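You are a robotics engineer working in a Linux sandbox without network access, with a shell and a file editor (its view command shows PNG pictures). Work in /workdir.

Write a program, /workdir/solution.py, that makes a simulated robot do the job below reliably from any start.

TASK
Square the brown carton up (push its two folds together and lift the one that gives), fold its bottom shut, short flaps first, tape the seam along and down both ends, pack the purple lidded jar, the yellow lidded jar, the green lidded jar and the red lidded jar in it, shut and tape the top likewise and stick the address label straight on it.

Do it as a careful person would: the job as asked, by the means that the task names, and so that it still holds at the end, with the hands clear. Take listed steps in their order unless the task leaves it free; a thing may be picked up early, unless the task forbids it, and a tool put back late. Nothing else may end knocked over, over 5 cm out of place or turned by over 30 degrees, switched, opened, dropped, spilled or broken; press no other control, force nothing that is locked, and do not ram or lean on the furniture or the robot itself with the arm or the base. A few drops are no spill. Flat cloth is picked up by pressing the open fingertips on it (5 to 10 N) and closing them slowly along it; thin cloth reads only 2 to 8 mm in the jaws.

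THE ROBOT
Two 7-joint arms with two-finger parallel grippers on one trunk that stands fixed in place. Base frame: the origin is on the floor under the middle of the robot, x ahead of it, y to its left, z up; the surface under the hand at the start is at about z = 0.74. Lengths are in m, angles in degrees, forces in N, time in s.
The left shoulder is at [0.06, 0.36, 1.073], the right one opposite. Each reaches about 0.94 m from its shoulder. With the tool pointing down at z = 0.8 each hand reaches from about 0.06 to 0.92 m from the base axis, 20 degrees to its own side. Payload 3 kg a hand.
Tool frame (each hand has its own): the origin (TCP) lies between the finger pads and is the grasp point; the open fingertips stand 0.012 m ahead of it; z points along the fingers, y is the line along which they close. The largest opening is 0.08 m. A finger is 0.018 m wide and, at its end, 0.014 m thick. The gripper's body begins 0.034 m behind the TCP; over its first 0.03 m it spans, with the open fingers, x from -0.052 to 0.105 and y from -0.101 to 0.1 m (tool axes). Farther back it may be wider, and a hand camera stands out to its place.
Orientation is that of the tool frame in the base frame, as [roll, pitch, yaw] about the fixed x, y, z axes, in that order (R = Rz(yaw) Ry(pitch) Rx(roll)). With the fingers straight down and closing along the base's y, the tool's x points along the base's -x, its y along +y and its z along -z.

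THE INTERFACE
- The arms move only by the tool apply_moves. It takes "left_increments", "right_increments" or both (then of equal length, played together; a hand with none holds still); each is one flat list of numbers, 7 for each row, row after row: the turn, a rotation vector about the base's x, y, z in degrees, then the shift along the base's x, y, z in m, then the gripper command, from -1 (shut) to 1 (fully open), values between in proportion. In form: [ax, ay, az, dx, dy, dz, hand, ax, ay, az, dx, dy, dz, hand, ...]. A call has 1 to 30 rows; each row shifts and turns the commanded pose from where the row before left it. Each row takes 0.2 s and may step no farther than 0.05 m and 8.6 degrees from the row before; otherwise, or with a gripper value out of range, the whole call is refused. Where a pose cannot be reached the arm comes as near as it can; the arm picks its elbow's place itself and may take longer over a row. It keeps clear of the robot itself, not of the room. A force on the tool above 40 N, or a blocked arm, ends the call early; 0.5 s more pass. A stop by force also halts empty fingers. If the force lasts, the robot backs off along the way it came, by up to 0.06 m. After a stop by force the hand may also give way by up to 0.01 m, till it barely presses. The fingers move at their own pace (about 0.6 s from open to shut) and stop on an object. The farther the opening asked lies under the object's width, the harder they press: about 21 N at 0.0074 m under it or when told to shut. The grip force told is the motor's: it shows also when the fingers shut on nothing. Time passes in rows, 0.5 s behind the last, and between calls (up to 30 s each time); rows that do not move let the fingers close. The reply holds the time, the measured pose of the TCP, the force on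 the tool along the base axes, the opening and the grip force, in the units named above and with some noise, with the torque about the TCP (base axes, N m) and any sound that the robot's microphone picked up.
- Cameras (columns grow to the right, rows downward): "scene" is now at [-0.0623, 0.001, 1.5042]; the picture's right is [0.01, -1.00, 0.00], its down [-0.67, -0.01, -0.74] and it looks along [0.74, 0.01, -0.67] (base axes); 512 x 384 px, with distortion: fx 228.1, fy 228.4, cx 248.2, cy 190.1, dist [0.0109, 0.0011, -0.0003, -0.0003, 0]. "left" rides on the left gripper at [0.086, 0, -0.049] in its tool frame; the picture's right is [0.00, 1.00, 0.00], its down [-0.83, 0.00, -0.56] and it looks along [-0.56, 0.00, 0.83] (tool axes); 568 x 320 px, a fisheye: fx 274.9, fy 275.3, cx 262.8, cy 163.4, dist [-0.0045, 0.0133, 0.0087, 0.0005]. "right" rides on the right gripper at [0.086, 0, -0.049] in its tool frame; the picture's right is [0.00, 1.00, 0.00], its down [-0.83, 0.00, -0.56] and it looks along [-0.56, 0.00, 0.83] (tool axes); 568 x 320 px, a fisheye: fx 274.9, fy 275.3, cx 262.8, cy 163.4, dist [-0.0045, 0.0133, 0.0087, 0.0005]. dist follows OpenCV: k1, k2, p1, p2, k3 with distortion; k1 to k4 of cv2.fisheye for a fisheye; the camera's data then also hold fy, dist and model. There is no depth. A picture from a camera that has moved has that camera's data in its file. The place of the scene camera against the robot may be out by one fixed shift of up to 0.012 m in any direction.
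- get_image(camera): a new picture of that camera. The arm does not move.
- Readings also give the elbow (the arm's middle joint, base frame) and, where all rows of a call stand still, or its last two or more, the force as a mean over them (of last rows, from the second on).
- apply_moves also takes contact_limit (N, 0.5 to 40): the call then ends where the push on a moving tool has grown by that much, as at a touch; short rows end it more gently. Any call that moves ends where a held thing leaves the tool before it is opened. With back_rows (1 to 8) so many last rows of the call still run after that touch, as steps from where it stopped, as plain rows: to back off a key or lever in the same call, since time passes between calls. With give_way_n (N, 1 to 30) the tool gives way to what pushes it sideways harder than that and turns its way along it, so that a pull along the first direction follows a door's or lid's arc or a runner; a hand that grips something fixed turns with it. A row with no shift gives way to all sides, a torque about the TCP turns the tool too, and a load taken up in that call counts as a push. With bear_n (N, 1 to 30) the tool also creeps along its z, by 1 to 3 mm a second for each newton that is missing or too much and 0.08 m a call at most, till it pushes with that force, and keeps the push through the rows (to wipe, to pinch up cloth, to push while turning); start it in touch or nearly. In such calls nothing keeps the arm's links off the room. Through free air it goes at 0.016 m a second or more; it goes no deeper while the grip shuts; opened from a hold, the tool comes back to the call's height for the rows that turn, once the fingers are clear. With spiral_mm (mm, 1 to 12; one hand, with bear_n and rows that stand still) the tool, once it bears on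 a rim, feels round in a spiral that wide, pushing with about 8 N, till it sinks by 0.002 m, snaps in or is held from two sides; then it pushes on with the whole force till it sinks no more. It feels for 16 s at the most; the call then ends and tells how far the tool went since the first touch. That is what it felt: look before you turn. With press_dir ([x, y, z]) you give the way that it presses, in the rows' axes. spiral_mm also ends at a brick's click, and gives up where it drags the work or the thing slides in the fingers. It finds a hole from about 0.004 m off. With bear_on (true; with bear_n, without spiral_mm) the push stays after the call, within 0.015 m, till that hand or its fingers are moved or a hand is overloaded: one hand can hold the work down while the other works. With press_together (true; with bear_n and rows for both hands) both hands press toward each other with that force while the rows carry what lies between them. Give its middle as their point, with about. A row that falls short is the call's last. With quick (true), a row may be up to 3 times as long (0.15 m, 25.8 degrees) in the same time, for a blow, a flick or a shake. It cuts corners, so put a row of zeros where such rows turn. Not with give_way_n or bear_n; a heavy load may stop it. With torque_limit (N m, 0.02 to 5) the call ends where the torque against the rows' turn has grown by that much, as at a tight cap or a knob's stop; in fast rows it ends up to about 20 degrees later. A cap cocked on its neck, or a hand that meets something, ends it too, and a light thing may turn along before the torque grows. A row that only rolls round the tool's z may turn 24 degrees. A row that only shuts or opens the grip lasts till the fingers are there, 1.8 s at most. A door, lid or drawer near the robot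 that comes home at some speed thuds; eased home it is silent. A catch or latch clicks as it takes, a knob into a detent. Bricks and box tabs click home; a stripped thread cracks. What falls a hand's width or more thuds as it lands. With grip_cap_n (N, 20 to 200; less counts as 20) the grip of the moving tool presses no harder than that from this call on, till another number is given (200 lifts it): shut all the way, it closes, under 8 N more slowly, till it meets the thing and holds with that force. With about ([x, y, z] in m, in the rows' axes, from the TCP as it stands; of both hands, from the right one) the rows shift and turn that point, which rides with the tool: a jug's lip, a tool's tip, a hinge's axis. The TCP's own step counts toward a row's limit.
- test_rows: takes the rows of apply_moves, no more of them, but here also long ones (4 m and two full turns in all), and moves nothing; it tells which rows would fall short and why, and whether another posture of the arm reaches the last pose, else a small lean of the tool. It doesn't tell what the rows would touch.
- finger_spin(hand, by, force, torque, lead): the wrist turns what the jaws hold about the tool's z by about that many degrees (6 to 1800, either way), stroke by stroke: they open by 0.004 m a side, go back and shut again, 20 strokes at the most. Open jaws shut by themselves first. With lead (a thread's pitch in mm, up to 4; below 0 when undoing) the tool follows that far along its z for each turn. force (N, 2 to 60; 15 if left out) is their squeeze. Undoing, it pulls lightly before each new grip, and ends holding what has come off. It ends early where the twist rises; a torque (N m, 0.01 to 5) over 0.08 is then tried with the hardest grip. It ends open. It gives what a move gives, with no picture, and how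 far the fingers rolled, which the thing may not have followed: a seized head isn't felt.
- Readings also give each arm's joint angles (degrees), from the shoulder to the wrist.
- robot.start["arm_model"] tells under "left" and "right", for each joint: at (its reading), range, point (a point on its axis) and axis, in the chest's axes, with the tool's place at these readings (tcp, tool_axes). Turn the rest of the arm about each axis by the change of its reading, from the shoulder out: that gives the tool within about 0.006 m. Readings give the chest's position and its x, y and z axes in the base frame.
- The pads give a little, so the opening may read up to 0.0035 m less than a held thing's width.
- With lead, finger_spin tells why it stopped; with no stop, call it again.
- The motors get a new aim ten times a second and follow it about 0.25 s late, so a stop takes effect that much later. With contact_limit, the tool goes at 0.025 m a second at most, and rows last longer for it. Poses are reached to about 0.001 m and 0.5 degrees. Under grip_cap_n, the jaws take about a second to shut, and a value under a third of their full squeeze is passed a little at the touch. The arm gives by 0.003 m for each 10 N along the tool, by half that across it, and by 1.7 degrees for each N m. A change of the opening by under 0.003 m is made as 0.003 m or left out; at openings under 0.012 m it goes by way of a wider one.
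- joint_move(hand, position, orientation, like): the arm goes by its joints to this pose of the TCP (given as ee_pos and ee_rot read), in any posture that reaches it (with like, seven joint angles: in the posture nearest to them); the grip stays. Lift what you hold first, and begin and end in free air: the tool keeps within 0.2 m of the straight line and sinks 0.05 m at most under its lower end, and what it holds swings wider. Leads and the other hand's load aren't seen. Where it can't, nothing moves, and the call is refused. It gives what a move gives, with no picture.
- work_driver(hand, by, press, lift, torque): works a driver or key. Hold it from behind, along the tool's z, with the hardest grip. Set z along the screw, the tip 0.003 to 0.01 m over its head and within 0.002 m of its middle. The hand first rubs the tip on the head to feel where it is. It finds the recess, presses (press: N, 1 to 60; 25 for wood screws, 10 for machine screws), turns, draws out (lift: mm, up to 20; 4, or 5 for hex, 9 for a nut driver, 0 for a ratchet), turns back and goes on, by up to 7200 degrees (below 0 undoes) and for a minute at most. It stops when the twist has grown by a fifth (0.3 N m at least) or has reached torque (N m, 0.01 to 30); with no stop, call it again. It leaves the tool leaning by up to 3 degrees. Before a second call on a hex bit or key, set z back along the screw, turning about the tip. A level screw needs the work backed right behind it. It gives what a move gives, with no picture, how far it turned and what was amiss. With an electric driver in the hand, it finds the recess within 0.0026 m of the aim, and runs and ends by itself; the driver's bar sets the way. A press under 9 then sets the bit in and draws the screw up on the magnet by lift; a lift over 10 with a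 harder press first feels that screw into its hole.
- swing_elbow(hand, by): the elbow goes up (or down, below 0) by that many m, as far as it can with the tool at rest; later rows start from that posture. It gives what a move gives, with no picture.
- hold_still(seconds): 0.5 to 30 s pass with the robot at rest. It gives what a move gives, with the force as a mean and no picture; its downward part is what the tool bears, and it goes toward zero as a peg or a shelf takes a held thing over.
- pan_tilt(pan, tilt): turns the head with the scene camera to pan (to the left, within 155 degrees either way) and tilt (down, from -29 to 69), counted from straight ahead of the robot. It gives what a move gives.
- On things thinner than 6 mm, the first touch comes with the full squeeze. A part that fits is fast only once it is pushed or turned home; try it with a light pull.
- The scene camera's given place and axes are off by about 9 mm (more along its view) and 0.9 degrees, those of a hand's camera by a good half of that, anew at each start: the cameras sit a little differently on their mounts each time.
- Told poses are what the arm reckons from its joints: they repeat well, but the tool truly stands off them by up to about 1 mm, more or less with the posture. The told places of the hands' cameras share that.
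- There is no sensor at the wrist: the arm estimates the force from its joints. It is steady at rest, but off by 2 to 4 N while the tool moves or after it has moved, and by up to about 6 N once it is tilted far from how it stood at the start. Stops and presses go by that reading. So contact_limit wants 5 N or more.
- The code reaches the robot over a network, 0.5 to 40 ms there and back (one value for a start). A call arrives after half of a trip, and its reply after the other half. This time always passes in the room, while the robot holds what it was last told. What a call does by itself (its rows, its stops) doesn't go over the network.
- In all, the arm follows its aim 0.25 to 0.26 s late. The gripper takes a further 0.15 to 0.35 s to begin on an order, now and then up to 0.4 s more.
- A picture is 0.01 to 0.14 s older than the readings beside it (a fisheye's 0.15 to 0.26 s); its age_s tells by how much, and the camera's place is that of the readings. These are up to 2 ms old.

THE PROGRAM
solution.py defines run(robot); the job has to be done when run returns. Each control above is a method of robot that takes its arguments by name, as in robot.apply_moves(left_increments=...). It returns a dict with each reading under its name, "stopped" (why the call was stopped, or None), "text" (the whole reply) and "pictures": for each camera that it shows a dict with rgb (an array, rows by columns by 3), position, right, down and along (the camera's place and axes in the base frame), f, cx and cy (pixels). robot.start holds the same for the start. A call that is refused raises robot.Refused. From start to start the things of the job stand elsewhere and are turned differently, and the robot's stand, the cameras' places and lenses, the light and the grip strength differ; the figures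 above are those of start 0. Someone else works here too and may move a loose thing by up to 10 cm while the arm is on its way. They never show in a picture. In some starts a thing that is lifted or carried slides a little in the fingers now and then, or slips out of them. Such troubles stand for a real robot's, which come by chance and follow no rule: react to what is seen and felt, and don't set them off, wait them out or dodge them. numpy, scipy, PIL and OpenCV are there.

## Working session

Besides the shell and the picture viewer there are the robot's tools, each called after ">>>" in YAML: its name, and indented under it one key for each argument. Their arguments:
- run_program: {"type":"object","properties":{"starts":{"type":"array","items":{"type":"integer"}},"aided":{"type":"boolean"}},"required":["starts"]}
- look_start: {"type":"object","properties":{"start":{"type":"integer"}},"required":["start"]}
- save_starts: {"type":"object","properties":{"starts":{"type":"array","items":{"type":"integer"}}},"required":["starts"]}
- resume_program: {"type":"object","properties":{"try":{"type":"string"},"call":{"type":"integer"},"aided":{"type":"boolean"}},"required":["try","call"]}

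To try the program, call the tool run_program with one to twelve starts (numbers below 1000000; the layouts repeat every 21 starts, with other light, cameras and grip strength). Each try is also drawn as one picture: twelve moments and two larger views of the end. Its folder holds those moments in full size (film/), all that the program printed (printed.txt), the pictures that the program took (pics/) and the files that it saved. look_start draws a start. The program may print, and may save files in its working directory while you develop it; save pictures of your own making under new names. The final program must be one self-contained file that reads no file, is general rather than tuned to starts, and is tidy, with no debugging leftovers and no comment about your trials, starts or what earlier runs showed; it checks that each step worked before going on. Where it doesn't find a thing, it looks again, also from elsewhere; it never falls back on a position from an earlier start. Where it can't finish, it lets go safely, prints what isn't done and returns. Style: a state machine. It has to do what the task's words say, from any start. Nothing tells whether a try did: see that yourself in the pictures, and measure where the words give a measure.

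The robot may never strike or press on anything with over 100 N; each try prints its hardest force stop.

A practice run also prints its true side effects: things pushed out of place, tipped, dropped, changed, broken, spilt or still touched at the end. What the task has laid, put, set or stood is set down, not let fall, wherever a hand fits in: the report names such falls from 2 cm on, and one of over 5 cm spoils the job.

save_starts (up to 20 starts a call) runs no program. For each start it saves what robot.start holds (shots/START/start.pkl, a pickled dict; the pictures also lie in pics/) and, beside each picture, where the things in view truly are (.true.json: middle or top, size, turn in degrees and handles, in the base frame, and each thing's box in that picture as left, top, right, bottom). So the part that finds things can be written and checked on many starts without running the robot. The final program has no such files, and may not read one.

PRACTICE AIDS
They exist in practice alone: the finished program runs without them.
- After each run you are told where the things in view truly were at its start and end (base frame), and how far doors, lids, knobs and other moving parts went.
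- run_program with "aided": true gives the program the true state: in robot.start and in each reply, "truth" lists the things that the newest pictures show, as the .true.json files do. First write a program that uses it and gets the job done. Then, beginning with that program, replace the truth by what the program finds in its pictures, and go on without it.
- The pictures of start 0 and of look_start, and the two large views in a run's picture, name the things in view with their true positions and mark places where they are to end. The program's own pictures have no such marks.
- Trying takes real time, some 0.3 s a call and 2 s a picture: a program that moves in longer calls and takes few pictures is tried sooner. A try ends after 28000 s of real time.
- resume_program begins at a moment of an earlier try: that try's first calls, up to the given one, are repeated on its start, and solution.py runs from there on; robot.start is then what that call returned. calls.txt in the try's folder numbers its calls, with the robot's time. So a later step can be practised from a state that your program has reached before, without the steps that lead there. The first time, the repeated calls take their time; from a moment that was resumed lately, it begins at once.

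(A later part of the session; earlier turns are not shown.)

```bash
cd /workdir && sed -n 370,721p src/c_job.py
```

```text
                                                      0.057, 1, of(h, (22, 1)), 0.012), grip)
        for angles, radius, lean in (((10, 20, 33), 0.052, (28, 8)), ((45, 58, 70), 0.05, (37, 13)),
                                     ((82,), 0.048, (39, 15)), ((92, 100), 0.045, (40, 16))):
            self.press_flaps(SHORT_FLAP, angles, radius, 1, lean, grip, step=0.01)
        self.arms.wait(8)
        self.press_flaps(SHORT_FLAP, (75, 50), 0.05, 1, (38, 13), grip, step=0.02)
        return self.expect(SHORT_FLAP, 55)

    def fold_one(self, hand, most_lean):
        arms, carton, flap = self.arms, self.carton, LONG_FLAP[hand]
        start, tool = self.beside(flap, 14)
        arms.move(hand, (level(start, carton.lid[2] + 0.08), tool, SHUT))
        arms.move(hand, (start,), step=0.02)
        arms.move(hand, self.catch(flap, 14, 14), step=0.01)
        for angle, radius, share in ((0, 0.055, 0.4), (24, 0.05, 0.6), (36, 0.05, 0.72), (50, 0.048, 0.86),
                                     (65, 0.046, 1), (80, 0.045, 1), (90, 0.045, 1)):
            arms.move(hand, carton.on_flap(flap, angle, radius, 1, share * most_lean), step=0.008)

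    def fold_long(self):
        """One hand holds both short flaps down while the other folds a long one onto them."""
        arms, carton = self.arms, self.carton
        tool = leaning(-carton.v, 3)
        arms.go(left=(carton.at(0, 0.16, 0.12),), right=(carton.at(0, -0.052, 0.08), tool, OPEN))
        arms.go(right=(carton.at(0, -0.052, 0.001),), step=0.008)
        self.fold_one("left", 38)
        arms.go(right=(carton.at(0, -0.072, 0.07),))
        self.fold_one("right", 34)
        arms.wait(10)
        self.press_flaps(LONG_FLAP, (70, 50), 0.045, 1, 34, SHUT, step=0.02)
        return self.expect(LONG_FLAP, 45)

    # ---- taping

    def press_down(self, hand, force, most):
        """Lowers a hand that is about to touch till it bears down with that force."""
        arms = self.arms
        rest, depth = arms.force(hand)[2], 0.0
        while depth < most:
            missing = force - (arms.force(hand)[2] - rest)
            if missing < 2:
                return
            stride = min(0.008, missing / 1800)
            depth += stride
            arms.move(hand, arms.shifted(hand, -stride * Z), step=0.004)
        raise Setback("nothing is under the hand")

    def hold_shut(self):
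        """The left hand presses both long flaps down, a finger on each, and so also holds the carton in place."""
        arms, carton = self.arms, self.carton
        tool = leaning(-carton.u, 20)
        arms.go(left=[(carton.at(-0.06, 0.05, 0.12), None, OPEN), (carton.at(-0.06, 0, 0.085), tool)],
                right=[(carton.at(-0.03, -0.25, 0.14),), (level(vec(0.6, -0.42, 0), 1.0), DOWN)])
        arms.go(left=(carton.at(-0.06, 0, 0.02),), step=0.008)
        self.press_down("left", 20, 0.03)
        return "take_gun"

    def find_gun(self):
        return self.find("tape gun", lambda views: self.eyes.gun(views, vec(0.78, -0.38, 0), 0.27),
                         *({"right": (vec(x, y, z), rot(Z, turn) @ DOWN)}
                           for x, y, z, turn in ((0.6, -0.42, 1.0, 0), (0.66, -0.45, 1.08, 40))))

    @staticmethod
    def on_handle(middle, yaw):
        return level(middle, TABLE + 0.029) + rot(Z, yaw) @ GUN_HOLD, rot(Z, yaw) @ rot(Y, -GUN_DROOP) @ DOWN

    def take_gun(self):
        arms, gun = self.arms, self.find_gun()
        for _ in range(3):
            hold, tool = self.on_handle(*gun)
            arms.go(right=(hold + 0.1 * Z, tool, opening(0.05)))
            gun = self.eyes.gun(self.eyes.shoot("right"), gun[0], 0.16) or self.find_gun()
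            if np.linalg.norm(self.on_handle(*gun)[0] - hold) < 0.01:
                break
        hold, tool = self.on_handle(*gun)
        arms.go(right=(hold + 0.05 * Z, tool))
        if not arms.go(right=(hold,), step=0.015, contact_limit=10):
            raise Setback("the fingers have met something above the handle")
        fetched_back = self.gun_astray
        self.gun_home = self.gun_home if fetched_back else gun
        self.gun_astray, self.jut = True, 0.0
        self.grasp("tape gun", "right", HANDLE)
        arms.go(right=(hold + 0.25 * Z,), step=0.025)
        return "return_gun" if fetched_back else "tape_far_end"

    def roller_at(self, u, z, tilt, twist=0.0):
        """The tool's pose that has the gun's roller there on the seam, its handle tilted toward +u."""
        carton = self.carton
        gun = frame(-carton.v, -(Z * cosd(tilt) + carton.u * sind(tilt)))
        return (carton.at(u, 0, z) + gun @ (GUN_HOLD - GUN_ROLLER - self.jut * X),
                gun @ rot(Y, -GUN_DROOP) @ DOWN @ rot(Z, twist))

    def roll(self, *places, step=0.005):
        self.arms.go(right=[self.roller_at(*place) for place in places], step=step, turn=3)

    def roll_on_lid(self, *places):
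        """Rolls under a steady push; the hand's height then tells how far the gun has slid in the fingers."""
        arms, path = self.arms, [self.roller_at(u, ROLLER_RADIUS, tilt) for u, tilt in places]
        arms.bear_down("right", path, max(1.0, ROLLER_PUSH + GUN_WEIGHT + self.hanging), step=0.005, turn=3)
        rise = (arms.aim["right"][0] - path[-1][0])[2] / cosd(places[-1][1])
        if self.jut + rise < -0.025:
            raise Setback("the lid is not under the roller")
        self.jut += rise

    def tape_far_end(self):
        """Starts the tape on the far wall; twisting the handle in the jaws is what presses the roller on."""
        arms = self.arms
        twist = max(6.0, 17 - 1.1 * (arms.reading["right_gripper_force"] - 21))
        arms.go(right=(vec(0.65, -0.32, 1.12), self.roller_at(0, 0, 15)[1]))
        arms.go(right=[self.roller_at(AT_WALL + 0.02, 0.04, 5), self.roller_at(AT_WALL + 0.012, -0.05, 5)], step=0.03)
        for more in (0, 6):
            self.roll((AT_WALL - 0.003, -0.05, 5), (AT_WALL - 0.003, -0.05, 5, twist + more))
            arms.sounds.clear()
            self.roll((AT_WALL - 0.003, -0.002, 5, twist + more + 7))
            if arms.heard("rip"):
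                break
            self.roll((AT_WALL + 0.003, -0.002, 5), (AT_WALL + 0.003, -0.045, 5))
        else:
            raise Setback("the tape does not stick")
        self.roll((AT_WALL - 0.003, 0.016, 5), (AT_WALL - 0.005, 0.036, 5), (0.088, 0.036, 3))
        self.jut, self.hanging = 0.036 - ROLLER_RADIUS, arms.force("right")[2]
        return "tape_seam"

    def tape_seam(self):
        """Halfway, the tape holds the flaps, and the left hand goes aside to hold the carton by its rim."""
        arms, carton = self.arms, self.carton
        carton.shut, carton.flaps = True, dict.fromkeys(FLAPS, 90.0)
        self.roll_on_lid(*[(0.088, 3)] * 12)
        self.roll_on_lid((0.02, 3))
        tool = leaning(carton.v, 40)
        rim = carton.at(0.02, 0.055, 0) - tool @ vec(FINGER_HALF, 0, TIP)
        arms.go(left=arms.shifted("left", 0.02 * Z), step=0.01)
        arms.go(left=[arms.shifted("left", 0.05 * Z), (carton.at(-0.1, 0.12, 0.08), rot(Z, -45) @ arms.aim["left"][1]),
                      (rim + 0.05 * Z + 0.04 * carton.v, tool, opening(0.05)), (rim + 0.008 * Z,)])
        self.press_down("left", 22, 0.035)
        self.roll_on_lid((-0.02, -4), (-0.055, -14))
        self.roll_on_lid((-0.082, -23))
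        return "tape_near_end"

    def tape_near_end(self):
        """Rolls down the near wall, pressing till the jaws just give, and breaks the tape off."""
        arms, carton = self.arms, self.carton
        depth, tilt = -0.008, -84
        self.roll((-0.094, 0.009, -28), (-0.106, 0.014, -42), (depth - AT_WALL, 0.008, -62), (depth - AT_WALL, -0.008, tilt),
                  step=0.008)
        gap, rest = arms.gap("right"), arms.force("right") @ carton.u
        for z in (-0.008, -0.019, -0.03, -0.041, -0.052):
            self.roll((depth - AT_WALL, z, tilt))
            while depth < 0.02 and arms.gap("right") < gap + 0.001:
                push = rest - arms.force("right") @ carton.u
                if push > ROLLER_PUSH - 1:
                    break
                depth += 0.004 if push < 2 else 0.002
                self.roll((depth - AT_WALL, z, tilt))
        arms.sounds.clear()
        self.roll((-AT_WALL - 0.02, -0.052, -70), (-AT_WALL - 0.04, -0.03, -50), (-AT_WALL - 0.04, 0.07, -25), step=0.012)
        if not arms.heard("snap"):
            raise Setback("the tape has not parted")
        arms.go(left=arms.shifted("left", 0.02 * Z), step=0.01)
        arms.go(left=(carton.at(0, 0.16, 0.14), leaning(carton.v, 10)))
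        return "return_gun"

    def return_gun(self):
        arms, (middle, yaw) = self.arms, self.gun_home
        hold, tool = self.on_handle(middle - self.jut * heading(yaw), yaw)
        if arms.aim["right"][1][2, 2] > -0.7:
            arms.go(right=(vec(0.6, -0.32, 1.12), self.roller_at(0, 0, 15)[1]))
        arms.go(right=[(hold + 0.25 * Z, tool), (hold + 0.06 * Z,)])
        arms.go(right=(hold + 0.025 * Z,), step=0.01)
        self.set_down(hold)
        arms.go(right=(hold + 0.08 * Z,))
        lies = self.find_gun()
        self.gun_astray = np.linalg.norm(lies[0] - middle) > 0.03 or abs(lies[1] - yaw) > 15
        return "take_stock"

    def check_tape(self):
        """The tape has to lie along the whole seam and down both end walls."""
        carton, eyes = self.carton, self.eyes
        shares = [eyes.taped(eyes.latest, carton, (carton.at(-0.09, 0, 0), carton.at(0.09, 0, 0)), Z)]
        self.arms.go(left=(carton.at(-0.14, 0.03, 0.1), leaning(-carton.u, 10)),
                     right=(carton.at(0.13, -0.03, 0.1), leaning(carton.u, -5)))
        views = eyes.shoot(*HANDS)
        for end in (-1, 1):
            u = end * (HALF_LENGTH + CARD / 2)
            shares.append(eyes.taped(views, carton, (carton.at(u, 0, -0.008), carton.at(u, 0, -0.042)), end * carton.u))
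        self.taped = min(shares) > 0.9
        if self.taped:
            return "take_stock"
        self.hover(*HANDS)
        return "hold_shut"

    # ---- turning over

    def turn_over(self):
        """Clasps the long walls between both hands and rolls the carton onto its bottom."""
        arms, carton, goal = self.arms, self.carton, self.on_work_spot(upright=True)

        def clasp(height, place, roll, pitch, slack):
            """Both hands' poses; their fingertips grip only while they meet the wall nearly square."""
            across, poses = place.v, {}
            reach = HALF_WIDTH + CARD / 2 + TIP * cosd(pitch) + FINGER_HALF * abs(sind(pitch)) + slack
            for hand in HANDS:
                outward = SIDE[hand] * across
                tool = rot(across, roll) @ frame(-outward * cosd(pitch) - Z * sind(pitch), -Z)
                poses[hand] = (level(place.lid, height) + reach * outward, tool)
            return poses

        def through(*stages, **options):
            arms.both(lambda h: [clasp(*stage)[h] for stage in stages], **options)

        low, high, squeeze = 0.846, 0.93, -0.006
        rest = TABLE + carton.lid[2] - low + 0.003
        for hand in HANDS:
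            arms.move(hand, (carton.at(-0.03, SIDE[hand] * 0.2, 0.14), leaning(-carton.u, 0), OPEN))
            arms.swing(hand, *clasp(0.97, carton, 0, 30, 0.08)[hand], CLASP_POSTURE[hand])
        through((high, carton, 0, 20, 0.03), (low, carton, 0, 11, 0.012))
        through((low, carton, 0, 11, squeeze), step=0.004)
        through((low + 0.02, carton, 0, 11, squeeze), step=0.006)
        through((high, goal, 0, 8, squeeze), step=0.015, turn=3)
        through(*[(high, goal, roll, 8 - 16 * roll / 180, squeeze) for roll in range(5, 181, 5)], turn=5.1)
        through((rest + 0.015, goal, 180, -11, squeeze), step=0.015)
        through((rest, goal, 180, -11, squeeze), step=0.004)
        through((rest, goal, 180, -11, 0.01), step=0.004)
        through((rest + 0.03, goal, 180, -30, 0.03), (rest + 0.16, goal, 180, -35, 0.1))
        self.carton, self.taped = goal, False
        for hand in HANDS:
            arms.swing(hand, goal.at(-0.03, SIDE[hand] * 0.2, 0.17), leaning(-goal.u, 0), PLAIN_POSTURE[hand])
        return "take_stock"

    # ---- packing

    def find_jar(self, colour):
        return self.find(f"{colour} jar", lambda views: self.eyes.jar(views, colour, vec(0.78, 0.24, 0), 0.25),
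                         *({"left": (vec(x, y, z), rot(Z, turn) @ DOWN)}
                           for x, y, z, turn in ((0.68, 0.24, 0.98, 0), (0.7, 0.3, 1.06, -50), (0.66, 0.1, 1.06, 0))))

    @staticmethod
    def on_lid(lid):
        """The hand tips forward where the jar is too far for it upright."""
        away = level(lid - SHOULDER["left"], 0)
        tip = math.degrees(math.asin(np.clip((np.linalg.norm(away) - UPRIGHT_REACH) / WRIST, 0, 0.6)))
        return lid + (TIP - JAR_PINCH) * Z, leaning(-unit(away), tip)

    def take_jar(self):
        arms, colour = self.arms, next(colour for colour in JARS if colour not in self.packed)
        lid = self.find_jar(colour)
        for _ in range(3):
            hold, tool = self.on_lid(lid)
            arms.go(left=(hold + 0.06 * Z, tool, opening(0.068)))
            lid = self.eyes.jar(self.eyes.shoot("left"), colour, lid, 0.12)
            if lid is None:
                lid = self.find_jar(colour)
            elif np.linalg.norm(self.on_lid(lid)[0] - hold) < 0.012:
                break
        hold, tool = self.on_lid(lid)
        arms.go(left=(hold + 0.025 * Z, tool), step=0.015)
        if not arms.go(left=(hold,), step=0.005, contact_limit=8):
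            raise Setback("the fingers have met something above the lid")
        self.jar_foot = tool.T @ (lid - JAR_HEIGHT * Z - hold)
        self.grasp(colour, "left", 2 * LID_RADIUS)
        arms.go(left=(level(hold + 0.03 * unit(SHOULDER["left"] - hold), 0.96),), step=0.025)
        return "put_jar"

    def put_jar(self):
        arms, carton = self.arms, self.carton
        u, v = JAR_PLACES[self.load.name]
        tool = leaning(-np.sign(v) * carton.v, 0)
        place = level(carton.at(u, v, 0), TABLE + 2 * CARD) - tool @ self.jar_foot
        arms.go(right=(vec(0.55, -0.33, 1.0), DOWN))
        arms.go(left=(level(place, 0.96), tool), step=0.025)
        if not arms.go(left=(place + 0.016 * Z,), step=0.005, contact_limit=12):
            raise Setback("the jar has met something on its way into the carton")
        self.set_down(place)
        arms.go(left=(place + 0.05 * Z,), step=0.01)
        arms.go(left=[(level(place, 0.96),), (carton.at(-0.03, 0.06, 0.14), DOWN)])
        return "take_stock"

    # ---- labelling

    def fetch_label(self):
        """Pinches the label's overhanging end and peels it off the feeder."""
        arms = self.arms
        middle, yaw = self.find("label", lambda views: self.eyes.label(views, vec(0.82, -0.29, FEEDER_TOP), 0, 0.15, 40),
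                                *({"right": (vec(0.66, y, z), DOWN)} for y, z in ((-0.29, 0.98), (-0.36, 1.06))))
        ahead = heading(yaw)
        tool = frame(ahead * cosd(42) - Z * sind(42), -heading(yaw + 90))

        def tips(x, z):
            return middle + (x + LABEL_PINCH - LABEL_LENGTH / 2) * ahead + z * Z - TIP * tool[:, 2], tool

        arms.go(left=(self.carton.at(0, 0.2, 0.14),), right=(vec(0.6, -0.33, 1.0), rot(Z, 90) @ DOWN, opening(0.03)))
        arms.swing("right", *tips(-0.06, 0.13), LABEL_POSTURE)
        arms.go(right=tips(-0.04, 0.07))
        seen = self.eyes.label(self.eyes.shoot("right"), middle, yaw, 0.012, 4)
        if seen is None:
            raise Setback("the label is no longer where it was")
        middle = seen[0]
        arms.go(right=tips(-0.035, 0), step=0.02)
        arms.go(right=tips(0, 0), step=0.008)
        arms.set_grip("right", opening(0.016))
        arms.go(right=[tips(0.002, 0.01), tips(0.006, 0.02)], step=0.005)
        arms.set_grip("right", SHUT)
        arms.go(right=[tips(*place) for place in ((0.01, 0.04), (0.015, 0.07), (0, 0.11), (-0.03, 0.15))], step=0.008)
        return "lay_label"

    def lay_label(self):
        """Touches the hanging end down and rolls the label onto the lid; the left hand keeps it there."""
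        arms, carton = self.arms, self.carton
        tool = frame(carton.u * cosd(35) - Z * sind(35), -carton.v)
        end = LABEL_PLACE[0] + LABEL_LENGTH / 2

        def tips(back, z):
            return carton.at(end - back, LABEL_PLACE[1], z) - TIP * tool[:, 2], tool

        arms.go(right=tips(0.068, 0.13))
        arms.go(right=[tips(*place) for place in ((0.068, 0.07), (0.082, 0.05), (0.092, 0.03), (0.0965, 0.017))], step=0.004)
        press = rot(carton.u, -12) @ frame(-Z, carton.u)
        arms.go(left=[(carton.at(0.06, 0.14, 0.08), press, SHUT), (carton.at(end, LABEL_PLACE[1], 0.05),),
                      (carton.at(end - 0.013, LABEL_PLACE[1], 0.018),)])
        self.press_down("left", 8, 0.015)
        arms.set_grip("right", opening(0.014))
        arms.go(right=[tips(0.105, 0.019), tips(0.12, 0.02), tips(0.15, 0.03)], step=0.003)
        arms.go(left=arms.shifted("left", 0.05 * Z), right=tips(0.2, 0.12))
        arms.go(left=[(carton.at(0.03, 0.14, 0.12),), (carton.at(-0.03, 0.2, 0.14), leaning(carton.v, 5), OPEN)])
        return "smooth_label"

    def smooth_label(self):
        arms, carton = self.arms, self.carton
        tool = leaning(-carton.u, 0)
        arms.swing("right", carton.at(-0.06, -0.05, 0.14), tool, PLAIN_POSTURE["right"])
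        for gap in (0.004, 0.042):
            path = []
            for u in LABEL_PLACE[0] + np.linspace(1, -1, 7) * (LABEL_LENGTH / 2 - 0.008):
                path += [(carton.at(u, LABEL_PLACE[1], z), tool, opening(gap)) for z in (0.018, 0.005, 0.005, 0.018)]
            arms.go(right=(carton.at(0, LABEL_PLACE[1], 0.04), tool, opening(gap)))
            arms.go(right=path, step=0.005)
        return "check_label"

    def check_label(self):
        carton = self.hover(*HANDS)
        seen = self.eyes.label(self.eyes.latest, carton.at(*LABEL_PLACE, 0), carton.yaw, 0.04, 40)
        if seen is None:
            raise Setback("the label is not on the lid")
        self.labelled = abs(seen[1] - carton.yaw) < 5
        return "stand_clear" if self.labelled else "give_up"

    def stand_clear(self):
        self.arms.both(lambda h: (vec(0.5, SIDE[h] * 0.3, OVERHEAD), DOWN, OPEN))
        return "done"


def run(robot):
    Job(robot).work()
```

```bash
cd /workdir && cat src/b_see.py
```

```text
# ---------------------------------------------------------------- pictures


HUES = {"purple": (295, 25), "yellow": (54, 8), "green": (125, 30), "red": (4, 10)}     # middle and spread


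class View:
    """A hand camera's picture; `mount` is the shift and the turn by which the camera sits off its told place."""

    def __init__(self, picture, mount):
        self.rgb = np.ascontiguousarray(picture["rgb"])
        self.lens = np.array([[picture["f"], 0, picture["cx"]], [0, picture["fy"], picture["cy"]], [0, 0, 1]])
        self.bend = vec(*picture["dist"])
        axes = np.column_stack([picture[axis] for axis in ("right", "down", "along")])
        self.told = vec(*picture["position"]), Rotation.from_matrix(axes).as_matrix()
        self.remount(mount)

    def remount(self, mount):
        position, axes = self.told
        self.eye = position + axes @ mount[:3]
        self.axes = axes @ Rotation.from_rotvec(mount[3:]).as_matrix()

    def px(self, points):
        seen = (points - self.eye) @ self.axes
        aside = np.hypot(seen[..., 0], seen[..., 1]) + 1e-9
        angle = np.arctan2(aside, seen[..., 2])
        scale = angle * np.polyval([*self.bend[::-1], 1], np.minimum(angle, 1.4) ** 2) / aside
        return seen[..., :2] * scale[..., None] * np.diag(self.lens)[:2] + self.lens[:2, 2]

    def on(self, pixels, z):
        """Where the rays through these pixels meet the level z."""
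        plain = cv2.fisheye.undistortPoints(np.reshape(pixels, (-1, 1, 2)).astype(float), self.lens, self.bend)
        rays = np.column_stack([plain[:, 0], np.ones(len(plain))]) @ self.axes.T
        return self.eye + rays * (z - self.eye[2]) / rays[:, 2:]

    def sample(self, image, points, outside=0.0):
        return pick(image, self.px(points), outside)

    def shows(self, points):
        pixels = self.px(points)
        return ((pixels > 4) & (pixels < vec(*self.rgb.shape[1::-1]) - 5)).all(axis=-1)

    def ridges(self):
        """The picture's edges, thinned, as their clearness times the cosine and sine of twice their normal's angle."""
        lab = blurred(cv2.cvtColor(self.rgb.astype(np.float32) / 255, cv2.COLOR_RGB2Lab), 0.8)
        across, down = (cv2.Scharr(lab, -1, *order) / 32 for order in ((1, 0), (0, 1)))
        double = blurred(np.dstack([(across ** 2 - down ** 2).sum(axis=2), 2 * (across * down).sum(axis=2)]), 0.7)
        power, angle = cv2.cartToPolar(double[..., 0], double[..., 1])
        normal = np.dstack([np.cos(angle / 2), np.sin(angle / 2)])
        pixels = np.dstack(np.meshgrid(*map(np.arange, power.shape[::-1])))
        crest = (power >= pick(power, pixels + normal)) & (power > pick(power, pixels - normal))
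        return double * (crest / (power + max(1.5, 4 * np.median(power))))[..., None]

    @functools.lru_cache(8)
    def edges(self, width):
        spread = blurred(self.ridges, width) * (width * math.sqrt(2 * math.pi))
        return spread / np.maximum(1, np.linalg.norm(spread, axis=2, keepdims=True))

    @functools.lru_cache(8)
    def tint(self, colour):
        """How much each pixel is of this colour, from 0 to 1."""
        smooth = blurred(self.rgb.astype(np.float32) / 255, 1.0)
        hue, saturation, brightness = cv2.split(cv2.cvtColor(smooth, cv2.COLOR_RGB2HSV))
        if colour == "white":
            return np.clip(3 - saturation / 0.1, 0, 1) * (brightness > 0.5)
        middle, spread = HUES[colour]
        return np.exp(-0.5 * (((hue - middle + 180) % 360 - 180) / spread) ** 2) * np.clip(saturation / 0.12 - 1, 0, 1)

    def project(self, dashes):
        """The middles of short pieces of edge in the picture, and their normals."""
        ends = self.px(dashes)
        along = ends[..., 1, :] - ends[..., 0, :]
        along /= np.linalg.norm(along, axis=-1, keepdims=True) + 1e-9
        return ends.mean(axis=-2), along[..., ::-1] * (-1, 1)

    def support(self, pixels, normals, width):
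        """How clearly the picture has edges with these normals at these pixels, from -1 to 1."""
        found, x, y = pick(self.edges(width), pixels), normals[..., 0], normals[..., 1]
        return found[..., 0] * (x * x - y * y) + found[..., 1] * 2 * x * y


def pick(image, pixels, outside=0.0):
    table = np.reshape(pixels, (-1, pixels.shape[-2], 2)).astype(np.float32)
    values = cv2.remap(image, table, None, cv2.INTER_LINEAR, borderValue=(outside,) * 4)
    return values.reshape(pixels.shape[:-1] + image.shape[2:])


def blurred(image, width):
    return cv2.GaussianBlur(image, (0, 0), width)


def grid(corner, far_corner, pitch, z):
    x, y = (np.arange(a, b, pitch) for a, b in zip(corner, far_corner))
    return np.stack(np.broadcast_arrays(x[:, None], y[None, :], z), axis=-1)


def grain_matches(views, spots, reach):
    """Pairs of pixels that show the same spot of the table's grain, with how sharply each pair is fixed."""
    half, plans, matches = 14, [], []
    for view in views:
        grey = np.log(view.rgb.astype(np.float32).sum(axis=2) + 10)
        plan = view.sample(grey, spots, np.nan)
        plan[np.linalg.norm(spots - view.eye, axis=2) > 0.55] = np.nan
        plans.append(blurred(plan, 0.8) - cv2.blur(np.nan_to_num(plan), (11, 11)))
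    wide, pitch = half + reach, spots[1, 0, 0] - spots[0, 0, 0]
    for a, b in itertools.combinations(range(len(views)), 2):
        for i, j in itertools.product(*(range(wide, size - wide, half) for size in spots.shape[:2])):
            patch = plans[a][i - half:i + half, j - half:j + half]
            around = plans[b][i - wide:i + wide, j - wide:j + wide]
            if np.isnan(patch).any() or np.isnan(around).any():
                continue
            likeness = cv2.matchTemplate(around, patch, cv2.TM_CCOEFF_NORMED)
            m, n = np.unravel_index(likeness[1:-1, 1:-1].argmax(), (2 * reach - 1,) * 2)
            peak = likeness[m:m + 3, n:n + 3].astype(float)
            slope = vec(peak[2, 1] - peak[0, 1], peak[1, 2] - peak[1, 0]) / 2
            mixed = (peak[2, 0] + peak[0, 2] - peak[0, 0] - peak[2, 2]) / 4
            curve = np.array([[2 * peak[1, 1] - peak[0, 1] - peak[2, 1], mixed],
                              [mixed, 2 * peak[1, 1] - peak[1, 0] - peak[1, 2]]])
            sharpness, ways = np.linalg.eigh(curve)
            if peak[1, 1] < 0.6 or peak[1, 1] < peak.max() or sharpness[0] <= 0:
                continue
            shift = vec(m, n) + 1 - reach + np.linalg.solve(curve + 0.005 * np.eye(2), slope)
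            weight = (ways * np.sqrt(np.maximum(sharpness - 0.02, 0))).T
            matches.append((a, b, views[a].px(spots[i, j]), views[b].px(spots[i, j] + pitch * vec(*shift, 0)), weight))
    return [np.array(column) for column in zip(*matches)]


def find_mount(views, spots):
    """The camera's mount that makes its pictures of the table agree."""
    mount = np.zeros(6)
    for reach, tolerances in ((12, (0.002, 0.0008, 0.0003)), (4, (0.0002,))):
        first, second, here, there, weights = grain_matches(views, spots, reach)

        def misfit(trial):
            apart = np.zeros((len(weights), 3))
            for k, view in enumerate(views):
                view.remount(trial)
                for which, pixels, sign in ((first == k, here, 1), (second == k, there, -1)):
                    if which.any():
                        apart[which] += sign * view.on(pixels[which], TABLE)
            return np.einsum("nij,nj->ni", weights, apart[:, :2]).ravel()

        for tolerance in tolerances:
            mount = least_squares(misfit, mount, loss="cauchy", f_scale=tolerance, x_scale=[1, 1, 1, 3, 3, 3]).x
        errors = np.abs(misfit(mount)).reshape(-1, 2).max(axis=1)
    return mount, errors


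# ---------------------------------------------------------------- shapes


def dashed(corners, pitch=0.01):
    """Short pieces of edge along a line through the corners."""
    pieces = []
    for a, b in zip(corners, corners[1:]):
        count = max(1, round(float(np.linalg.norm(b - a)) / pitch + 0.01))
        shares = (np.arange(count)[:, None] + vec(0.4, 0.6)) / count
        pieces.append(a + shares[..., None] * (b - a))
    return np.concatenate(pieces)


def ring(middle, radius, count):
    angles = (np.arange(count)[:, None] + vec(0.4, 0.6)) * 2 * math.pi / count
    return middle + radius * np.stack([np.cos(angles), np.sin(angles), 0 * angles], axis=-1)


def oblong(half_x, half_y, z, pitch=0.01):
    return dashed([vec(i * half_x, j * half_y, z) for i, j in ((1, 1), (-1, 1), (-1, -1), (1, -1), (1, 1))], pitch)


class Shape:
    """A thing's edges; they depend on its x, y and yaw and on further values, each known to within its `leeway`."""
    leeway = (0.02, 0.02, 10)

    def __init__(self, outline=None, colour=None, spots=None):
        self.outline, self.colour, self.spots = outline, colour, spots

    def dashes(self, values):
        return self.outline @ rot(Z, values[2]).T + level(values, 0)

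    def unhidden(self, values, view):
        return np.ones(len(self.outline), bool)

    def visible(self, values, view):
        return view.shows(self.dashes(values)[:, 0]) & self.unhidden(values, view)

    def coloured(self, values, views, shifts=np.zeros((1, 3))):
        """How well the thing's colour shows where it should, from 0 to 1."""
        if self.colour is None:
            return np.ones(len(shifts))
        spots = self.spots @ rot(Z, values[2]).T + level(values, 0) + shifts[:, None]
        return np.max([view.sample(view.tint(self.colour), spots).mean(axis=1) for view in views], axis=0)

    def score(self, values, views):
        dashes = self.dashes(values)
        found = np.concatenate([view.support(*view.project(dashes), 1.2)[self.visible(values, view)] for view in views])
        least = 0.8 * max(self.unhidden(values, view).sum() for view in views)
        return found.sum() / max(len(found), least) * min(1.0, 1.5 * self.coloured(values, views)[0])

    def search(self, values, views, reach, swing, pitch=0.004, turn=2.0, width=4.0):
        """The best of a lattice of places and headings around `values`."""
        steps = np.arange(-round(reach / pitch), round(reach / pitch) + 1) * pitch
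        shifts = vec(*[(x, y, 0) for x in steps for y in steps])
        masks = [np.flatnonzero(self.unhidden(values, view)) for view in views]
        thin = 1 + sum(map(len, masks)) // 250
        best, best_values = -np.inf, None
        for more in np.arange(-round(swing / turn), round(swing / turn) + 1) * turn:
            trial = np.array(values, float)
            trial[2] += more
            dashes = self.dashes(trial)
            total = sum(view.support(*view.project(dashes[mask[::thin]] + shifts[:, None, None]), width).sum(axis=1)
                        for view, mask in zip(views, masks)) * self.coloured(trial, views, shifts)
            if total.max() > best:
                trial[:2] += shifts[total.argmax(), :2]
                best, best_values = total.max(), trial
        return best_values

    def sweep(self, values, views, index, choices, trust=1.0):
        """The best of these choices for one value, judged by the edges that it moves; `trust` favours small changes."""
        step = np.eye(len(values))[index]
        moved = np.abs(self.dashes(values + step) - self.dashes(values)).max(axis=(1, 2)) > 5e-4

        def merit(trial):
            dashes = self.dashes(trial)[moved]
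            found = np.concatenate([view.support(*view.project(dashes), 2.5)[self.visible(trial, view)[moved]]
                                    for view in views])
            weight = trust if abs(trial[index] - values[index]) < 15 else 1.0
            return max(0.1, (found - 0.15).sum()) * weight * self.coloured(trial, views)[0] ** 2

        return max((values + step * (choice - values[index]) for choice in choices), key=merit)

    def settle(self, values, views, windows=(4, 3, 2.2, 1.6, 1.2, 1.0, 1.0)):
        """Draws the shape onto the nearest edges in the pictures."""
        start, leeway = np.array(values, float), vec(*self.leeway)
        values, offsets = start.copy(), np.arange(-10, 10.1, 0.5)
        for window in windows:
            masks = [self.visible(values, view) for view in views]
            nudged = np.array([self.dashes(values + 0.01 * step) for step in [0 * leeway, *np.diag(leeway)]])
            slopes, profiles = [], []
            for view, mask in zip(views, masks):
                if mask.any():
                    pixels, normals = view.project(nudged[:, mask])
                    slopes.append(((pixels[1:] - pixels[0]) * normals[0]).sum(axis=2).T / 0.01)
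                    across = pixels[0, :, None] + offsets[:, None] * normals[0, :, None]
                    profiles.append(np.maximum(0, view.support(across, normals[0, :, None], 0.8)) ** 2)
            if not slopes:
                break
            slopes, profiles, change = np.concatenate(slopes), np.concatenate(profiles), 0 * leeway
            for _ in range(4):
                near = profiles * np.exp(-0.5 * ((offsets - (slopes @ change)[:, None]) / window) ** 2)
                mass = near.sum(axis=1) + 1e-9
                weighed = slopes.T * mass / (mass + 1)
                change = np.linalg.solve(weighed @ slopes + 30 * np.eye(len(leeway)),
                                         weighed @ (near @ offsets / mass) + 30 * (start - values) / leeway)
            values += change * leeway
        return values


class Cardboard(Shape):
    """The carton's twelve plates."""
    LENGTH, WIDTH = 0.19, 0.14

    def tube(self, corner, upper, lower):
        """Middles, axes and half sizes of the plates; x runs along the long walls and z along the tube."""
        side, plates = heading(corner), []
        walls = ((side * self.WIDTH / 2, Y), (-side * self.WIDTH / 2, -Y),
                 (-X * self.LENGTH / 2, heading(corner + 90)), (X * self.LENGTH / 2, heading(corner - 90)))
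        for k, (middle, outward) in enumerate(walls):
            middle, along = middle + outward * CARD / 2, vec(-outward[1], outward[0], 0)
            length, inset = (self.LENGTH, 0.0) if k < 2 else (self.WIDTH, CARD)
            plates.append((middle, (along, Z, outward), (length / 2, WALL / 2, CARD / 2)))
            for end, angle in ((Z, upper[k]), (-Z, lower)):
                way, normal = cosd(angle) * end - sind(angle) * outward, cosd(angle) * outward + sind(angle) * end
                plates.append((middle + (WALL / 2 - inset) * end + FLAP / 2 * way, (along, way, normal),
                               (length / 2 - CARD, FLAP / 2, CARD / 2)))
        return [np.array(part) for part in zip(*plates)]

    def locate(self, start, views, least):
        """Looks near `start` first, and farther off unless the carton is plainly there."""
        found = []
        for lattice in ((0.024, 8), (0.15, 39, 0.006, 3.0, 6.0)):
            values = self.unfold(self.settle(self.search(start, views, *lattice), views), views)
            found.append((self.score(values, views), values))
            note("card", values, found[-1][0])
            if found[-1][0] > least and np.linalg.norm((values - start)[:2]) < 0.02 and abs(values[2] - start[2]) < 7:
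                break
        score, values = max(found, key=lambda pair: pair[0])
        return values if score > least else None

    def dashes(self, values):
        middles, axes, halves = self.plates(values)
        if self.outline is None:
            self.outline = [np.concatenate([oblong(x, y, z, 0.014), oblong(x, y, -z, 0.014)]) for x, y, z in halves]
        return np.concatenate([own @ turn + middle for own, turn, middle in zip(self.outline, axes, middles)])

    def unhidden(self, values, view):
        points = self.dashes(values).mean(axis=1)
        middles, axes, halves = self.plates(values)
        eye = np.einsum("pij,pj->pi", axes, view.eye - middles)[:, None]
        rays = np.einsum("pij,nj->pni", axes, points - view.eye) + 1e-12
        faces = (np.array([halves, -halves])[:, :, None] * vec(0.99, 0.99, 0.9) - eye) / rays
        enters, leaves = faces.min(axis=0).max(axis=2), faces.max(axis=0).min(axis=2)
        return ~((enters < leaves) & (enters < 0.998)).any(axis=0)


class FlatShape(Cardboard):
    """Values: x, y, yaw and the angle by which the carton has opened."""
    leeway = (0.02, 0.02, 10, 10)

    def unfold(self, values, views):
        return self.settle(self.sweep(values, views, 3, range(1, 120, 2)), views)

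    def plates(self, values):
        middles, axes, halves = self.tube(values[3], (0, 0, 0, 0), 0)
        turn = np.array([-Y, Z, -X]) @ rot(Z, values[2]).T
        return (middles + heading(values[3]) * self.WIDTH / 2) @ turn + level(values, TABLE + CARD), axes @ turn, halves


class StandingShape(Cardboard):
    """Values: x, y, yaw, skew and the angles of the upper flaps."""
    leeway = (0.02, 0.02, 10, 5, 30, 30, 30, 30)

    def __init__(self, upright):
        super().__init__()
        self.upright = upright

    def unfold(self, values, views):
        """The long flaps' angles, and the short ones' unless the long ones hold them down."""
        for index in range(4, 8):
            if index >= 6 and min(values[4:6]) > FOLDED:
                values[index] = 88
            else:
                values = self.sweep(values, views, index, range(-100, 71, 2), 1.6)
        return self.settle(values, views)

    def plates(self, values):
        middles, axes, halves = self.tube(90 + values[3], values[4:], 90 if self.upright else 0)
        turn = rot(Z, values[2]).T
        height = TABLE + WALL / 2 + (CARD / 2 if self.upright else FLAP)
        return middles @ turn + level(values, height), axes @ turn, halves


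class TapedShape(StandingShape):
    """The flaps are shut, and the tape hides the seam."""
    leeway = (0.02, 0.02, 10, 5, 0.01, 0.01, 0.01, 0.01)

    def unfold(self, values, views):
        return values

    def unhidden(self, values, view):
        aside = (self.dashes(values).mean(axis=1) - level(values, 0)) @ heading(values[2] + 90)
        return super().unhidden(values, view) & (np.abs(aside) > 0.01)


def lid_shape(colour, top):
    return Shape(ring(top * Z, LID_RADIUS, 24), colour, ring(top * Z, 0.6 * LID_RADIUS, 8)[:, 0])


def label_shape(z):
    return Shape(oblong(LABEL_LENGTH / 2, LABEL_WIDTH / 2, z), "white", oblong(0.048, 0.03, z, 0.03)[:, 0])


def gun_shapes():
    """The roll of tape alone and the whole gun, both about the roll's middle."""
    top = TABLE + 0.055
    roll = np.concatenate([ring(top * Z, 0.054, 32), ring(top * Z, 0.037, 24)])
    hub = ring(top * Z, 0.027, 8)[:, 0]
    handle = oblong(0.061, 0.011, top - 0.013, 0.007) + vec(-0.0915, -0.017, 0) - GUN_ROLL
    roller = ring(level(GUN_ROLLER - GUN_ROLL, top) + 0.0015 * Y, 0.0115, 10)
    grip = oblong(0.02, 0.003, top - 0.01)[:, 0] + vec(-0.06, -0.017, 0) - GUN_ROLL
    return Shape(roll, "red", hub), Shape(np.concatenate([roll, handle, roller]), "red", np.concatenate([hub, grip]))


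class Eyes:
    """Finds the things in the hand cameras' pictures; each finder returns None where it sees none."""

    def __init__(self, arms):
        self.arms = arms
        self.mount = {h: np.zeros(6) for h in HANDS}
        self.latest = []

    def shoot(self, *hands):
        self.arms.wait(0.5)
        self.latest = [View(self.arms.call("get_image", camera=h)["pictures"][h], self.mount[h]) for h in hands]
        return self.latest

    def calibrate(self, hand, views):
        """Learns from views of the table how the camera truly sits."""
        middle = np.mean([view.eye[1] for view in views])
        self.mount[hand], errors = find_mount(views, grid((0.55, middle - 0.3), (0.95, middle + 0.3), 0.0015, TABLE))
        return np.sum(errors < 0.0003) > 200

    @staticmethod
    def table_edge(views):
        spots = grid((0.45, -0.5), (0.7, 0.5), 0.001, TABLE)[:, ::10]
        steps = 0
        for view in views:
            lab = view.sample(cv2.cvtColor(view.rgb.astype(np.float32) / 255, cv2.COLOR_RGB2Lab), spots, np.nan)
            steps += np.nansum(np.minimum(np.linalg.norm(lab[4:] - lab[:-4], axis=2), 20), axis=1)
        return float(spots[2 + np.argmax(steps), 0, 0])

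    @staticmethod
    def flat(views, guess):
        shape, start = FlatShape(), vec(*guess.middle[:2], guess.yaw, guess.angle)
        values = shape.locate(start, views, 0.3)
        return None if values is None else Flat(values, values[2], values[3])

    @staticmethod
    def carton(views, guess):
        shape = (TapedShape if guess.shut else StandingShape)(guess.upright)
        values = shape.locate(vec(*guess.lid[:2], guess.yaw, guess.skew, *(guess.flaps[flap] for flap in FLAPS)), views, 0.3)
        if values is None:
            return None
        return Carton(values, values[2], guess.upright, values[3], dict(zip(FLAPS, values[4:])), guess.shut)

    @staticmethod
    def taped(views, carton, strip, facing):
        """The share of a line on the carton that lies under tape, which is redder than the card beside it."""
        line, leads = np.linspace(*strip, 16), []
        for view in views:
            if (view.eye - line[0]) @ facing > 0.03:
                redness = np.log((view.rgb[..., 0] + 5.0) / (view.rgb[..., 2] + 5.0)).astype(np.float32)
                rows = view.sample(blurred(redness, 1.5), line + vec(-0.05, -0.008, 0.008, 0.05)[:, None, None] * carton.v)
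                leads.append(rows[1:3].min(axis=0) - rows[[0, 3]].mean(axis=0))
        note("tape", 0, np.max(leads, axis=0))
        return np.mean(np.max(leads, axis=0) > 0.2)

    @staticmethod
    def jar(views, colour, guess, reach, floors=(BOARD_TOP, TABLE)):
        """The middle of a standing jar's lid."""
        found = []
        for top in np.add(floors, JAR_HEIGHT):
            shape = lid_shape(colour, top)
            values = shape.settle(shape.search(level(guess, 0), views, reach, 0), views)
            found.append((shape.score(values, views), top, values))
        score, top, values = max(found, key=lambda item: item[:2])
        note("jar", values, [f[0] for f in found], shape.coloured(values, views))
        return level(values, top) if score > 0.35 else None

    def in_carton(self, views, colour, carton):
        """Whether the jar stands in the carton; one camera at least can see it there."""
        lids = (self.jar([view], colour, carton.lid, 0.08, (TABLE + 2 * CARD,)) for view in views)
        return any(lid is not None and carton.contains(lid) for lid in lids)

    @staticmethod
    def gun(views, guess, reach):
        """The middle and the heading of the tape gun, lying with its roll upward."""
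        roll, whole = gun_shapes()
        values = roll.settle(roll.search(level(guess, 0), views, reach, 0), views)
        values = whole.settle(whole.sweep(values, views, 2, range(-180, 180, 2)), views)
        note("gun", values, whole.score(values, views), whole.coloured(values, views))
        if whole.score(values, views) < 0.35:
            return None
        return level(values, 0) - rot(Z, values[2]) @ GUN_ROLL, values[2]

    @staticmethod
    def label(views, guess, yaw, reach, swing):
        shape = label_shape(guess[2])
        values = shape.settle(shape.search(vec(*guess[:2], yaw), views, reach, swing, turn=4.0), views)
        note("label", values, shape.score(values, views), shape.coloured(values, views))
        return (level(values, guess[2]), values[2]) if shape.score(values, views) > 0.45 else None


def note(*a):
    pass
```

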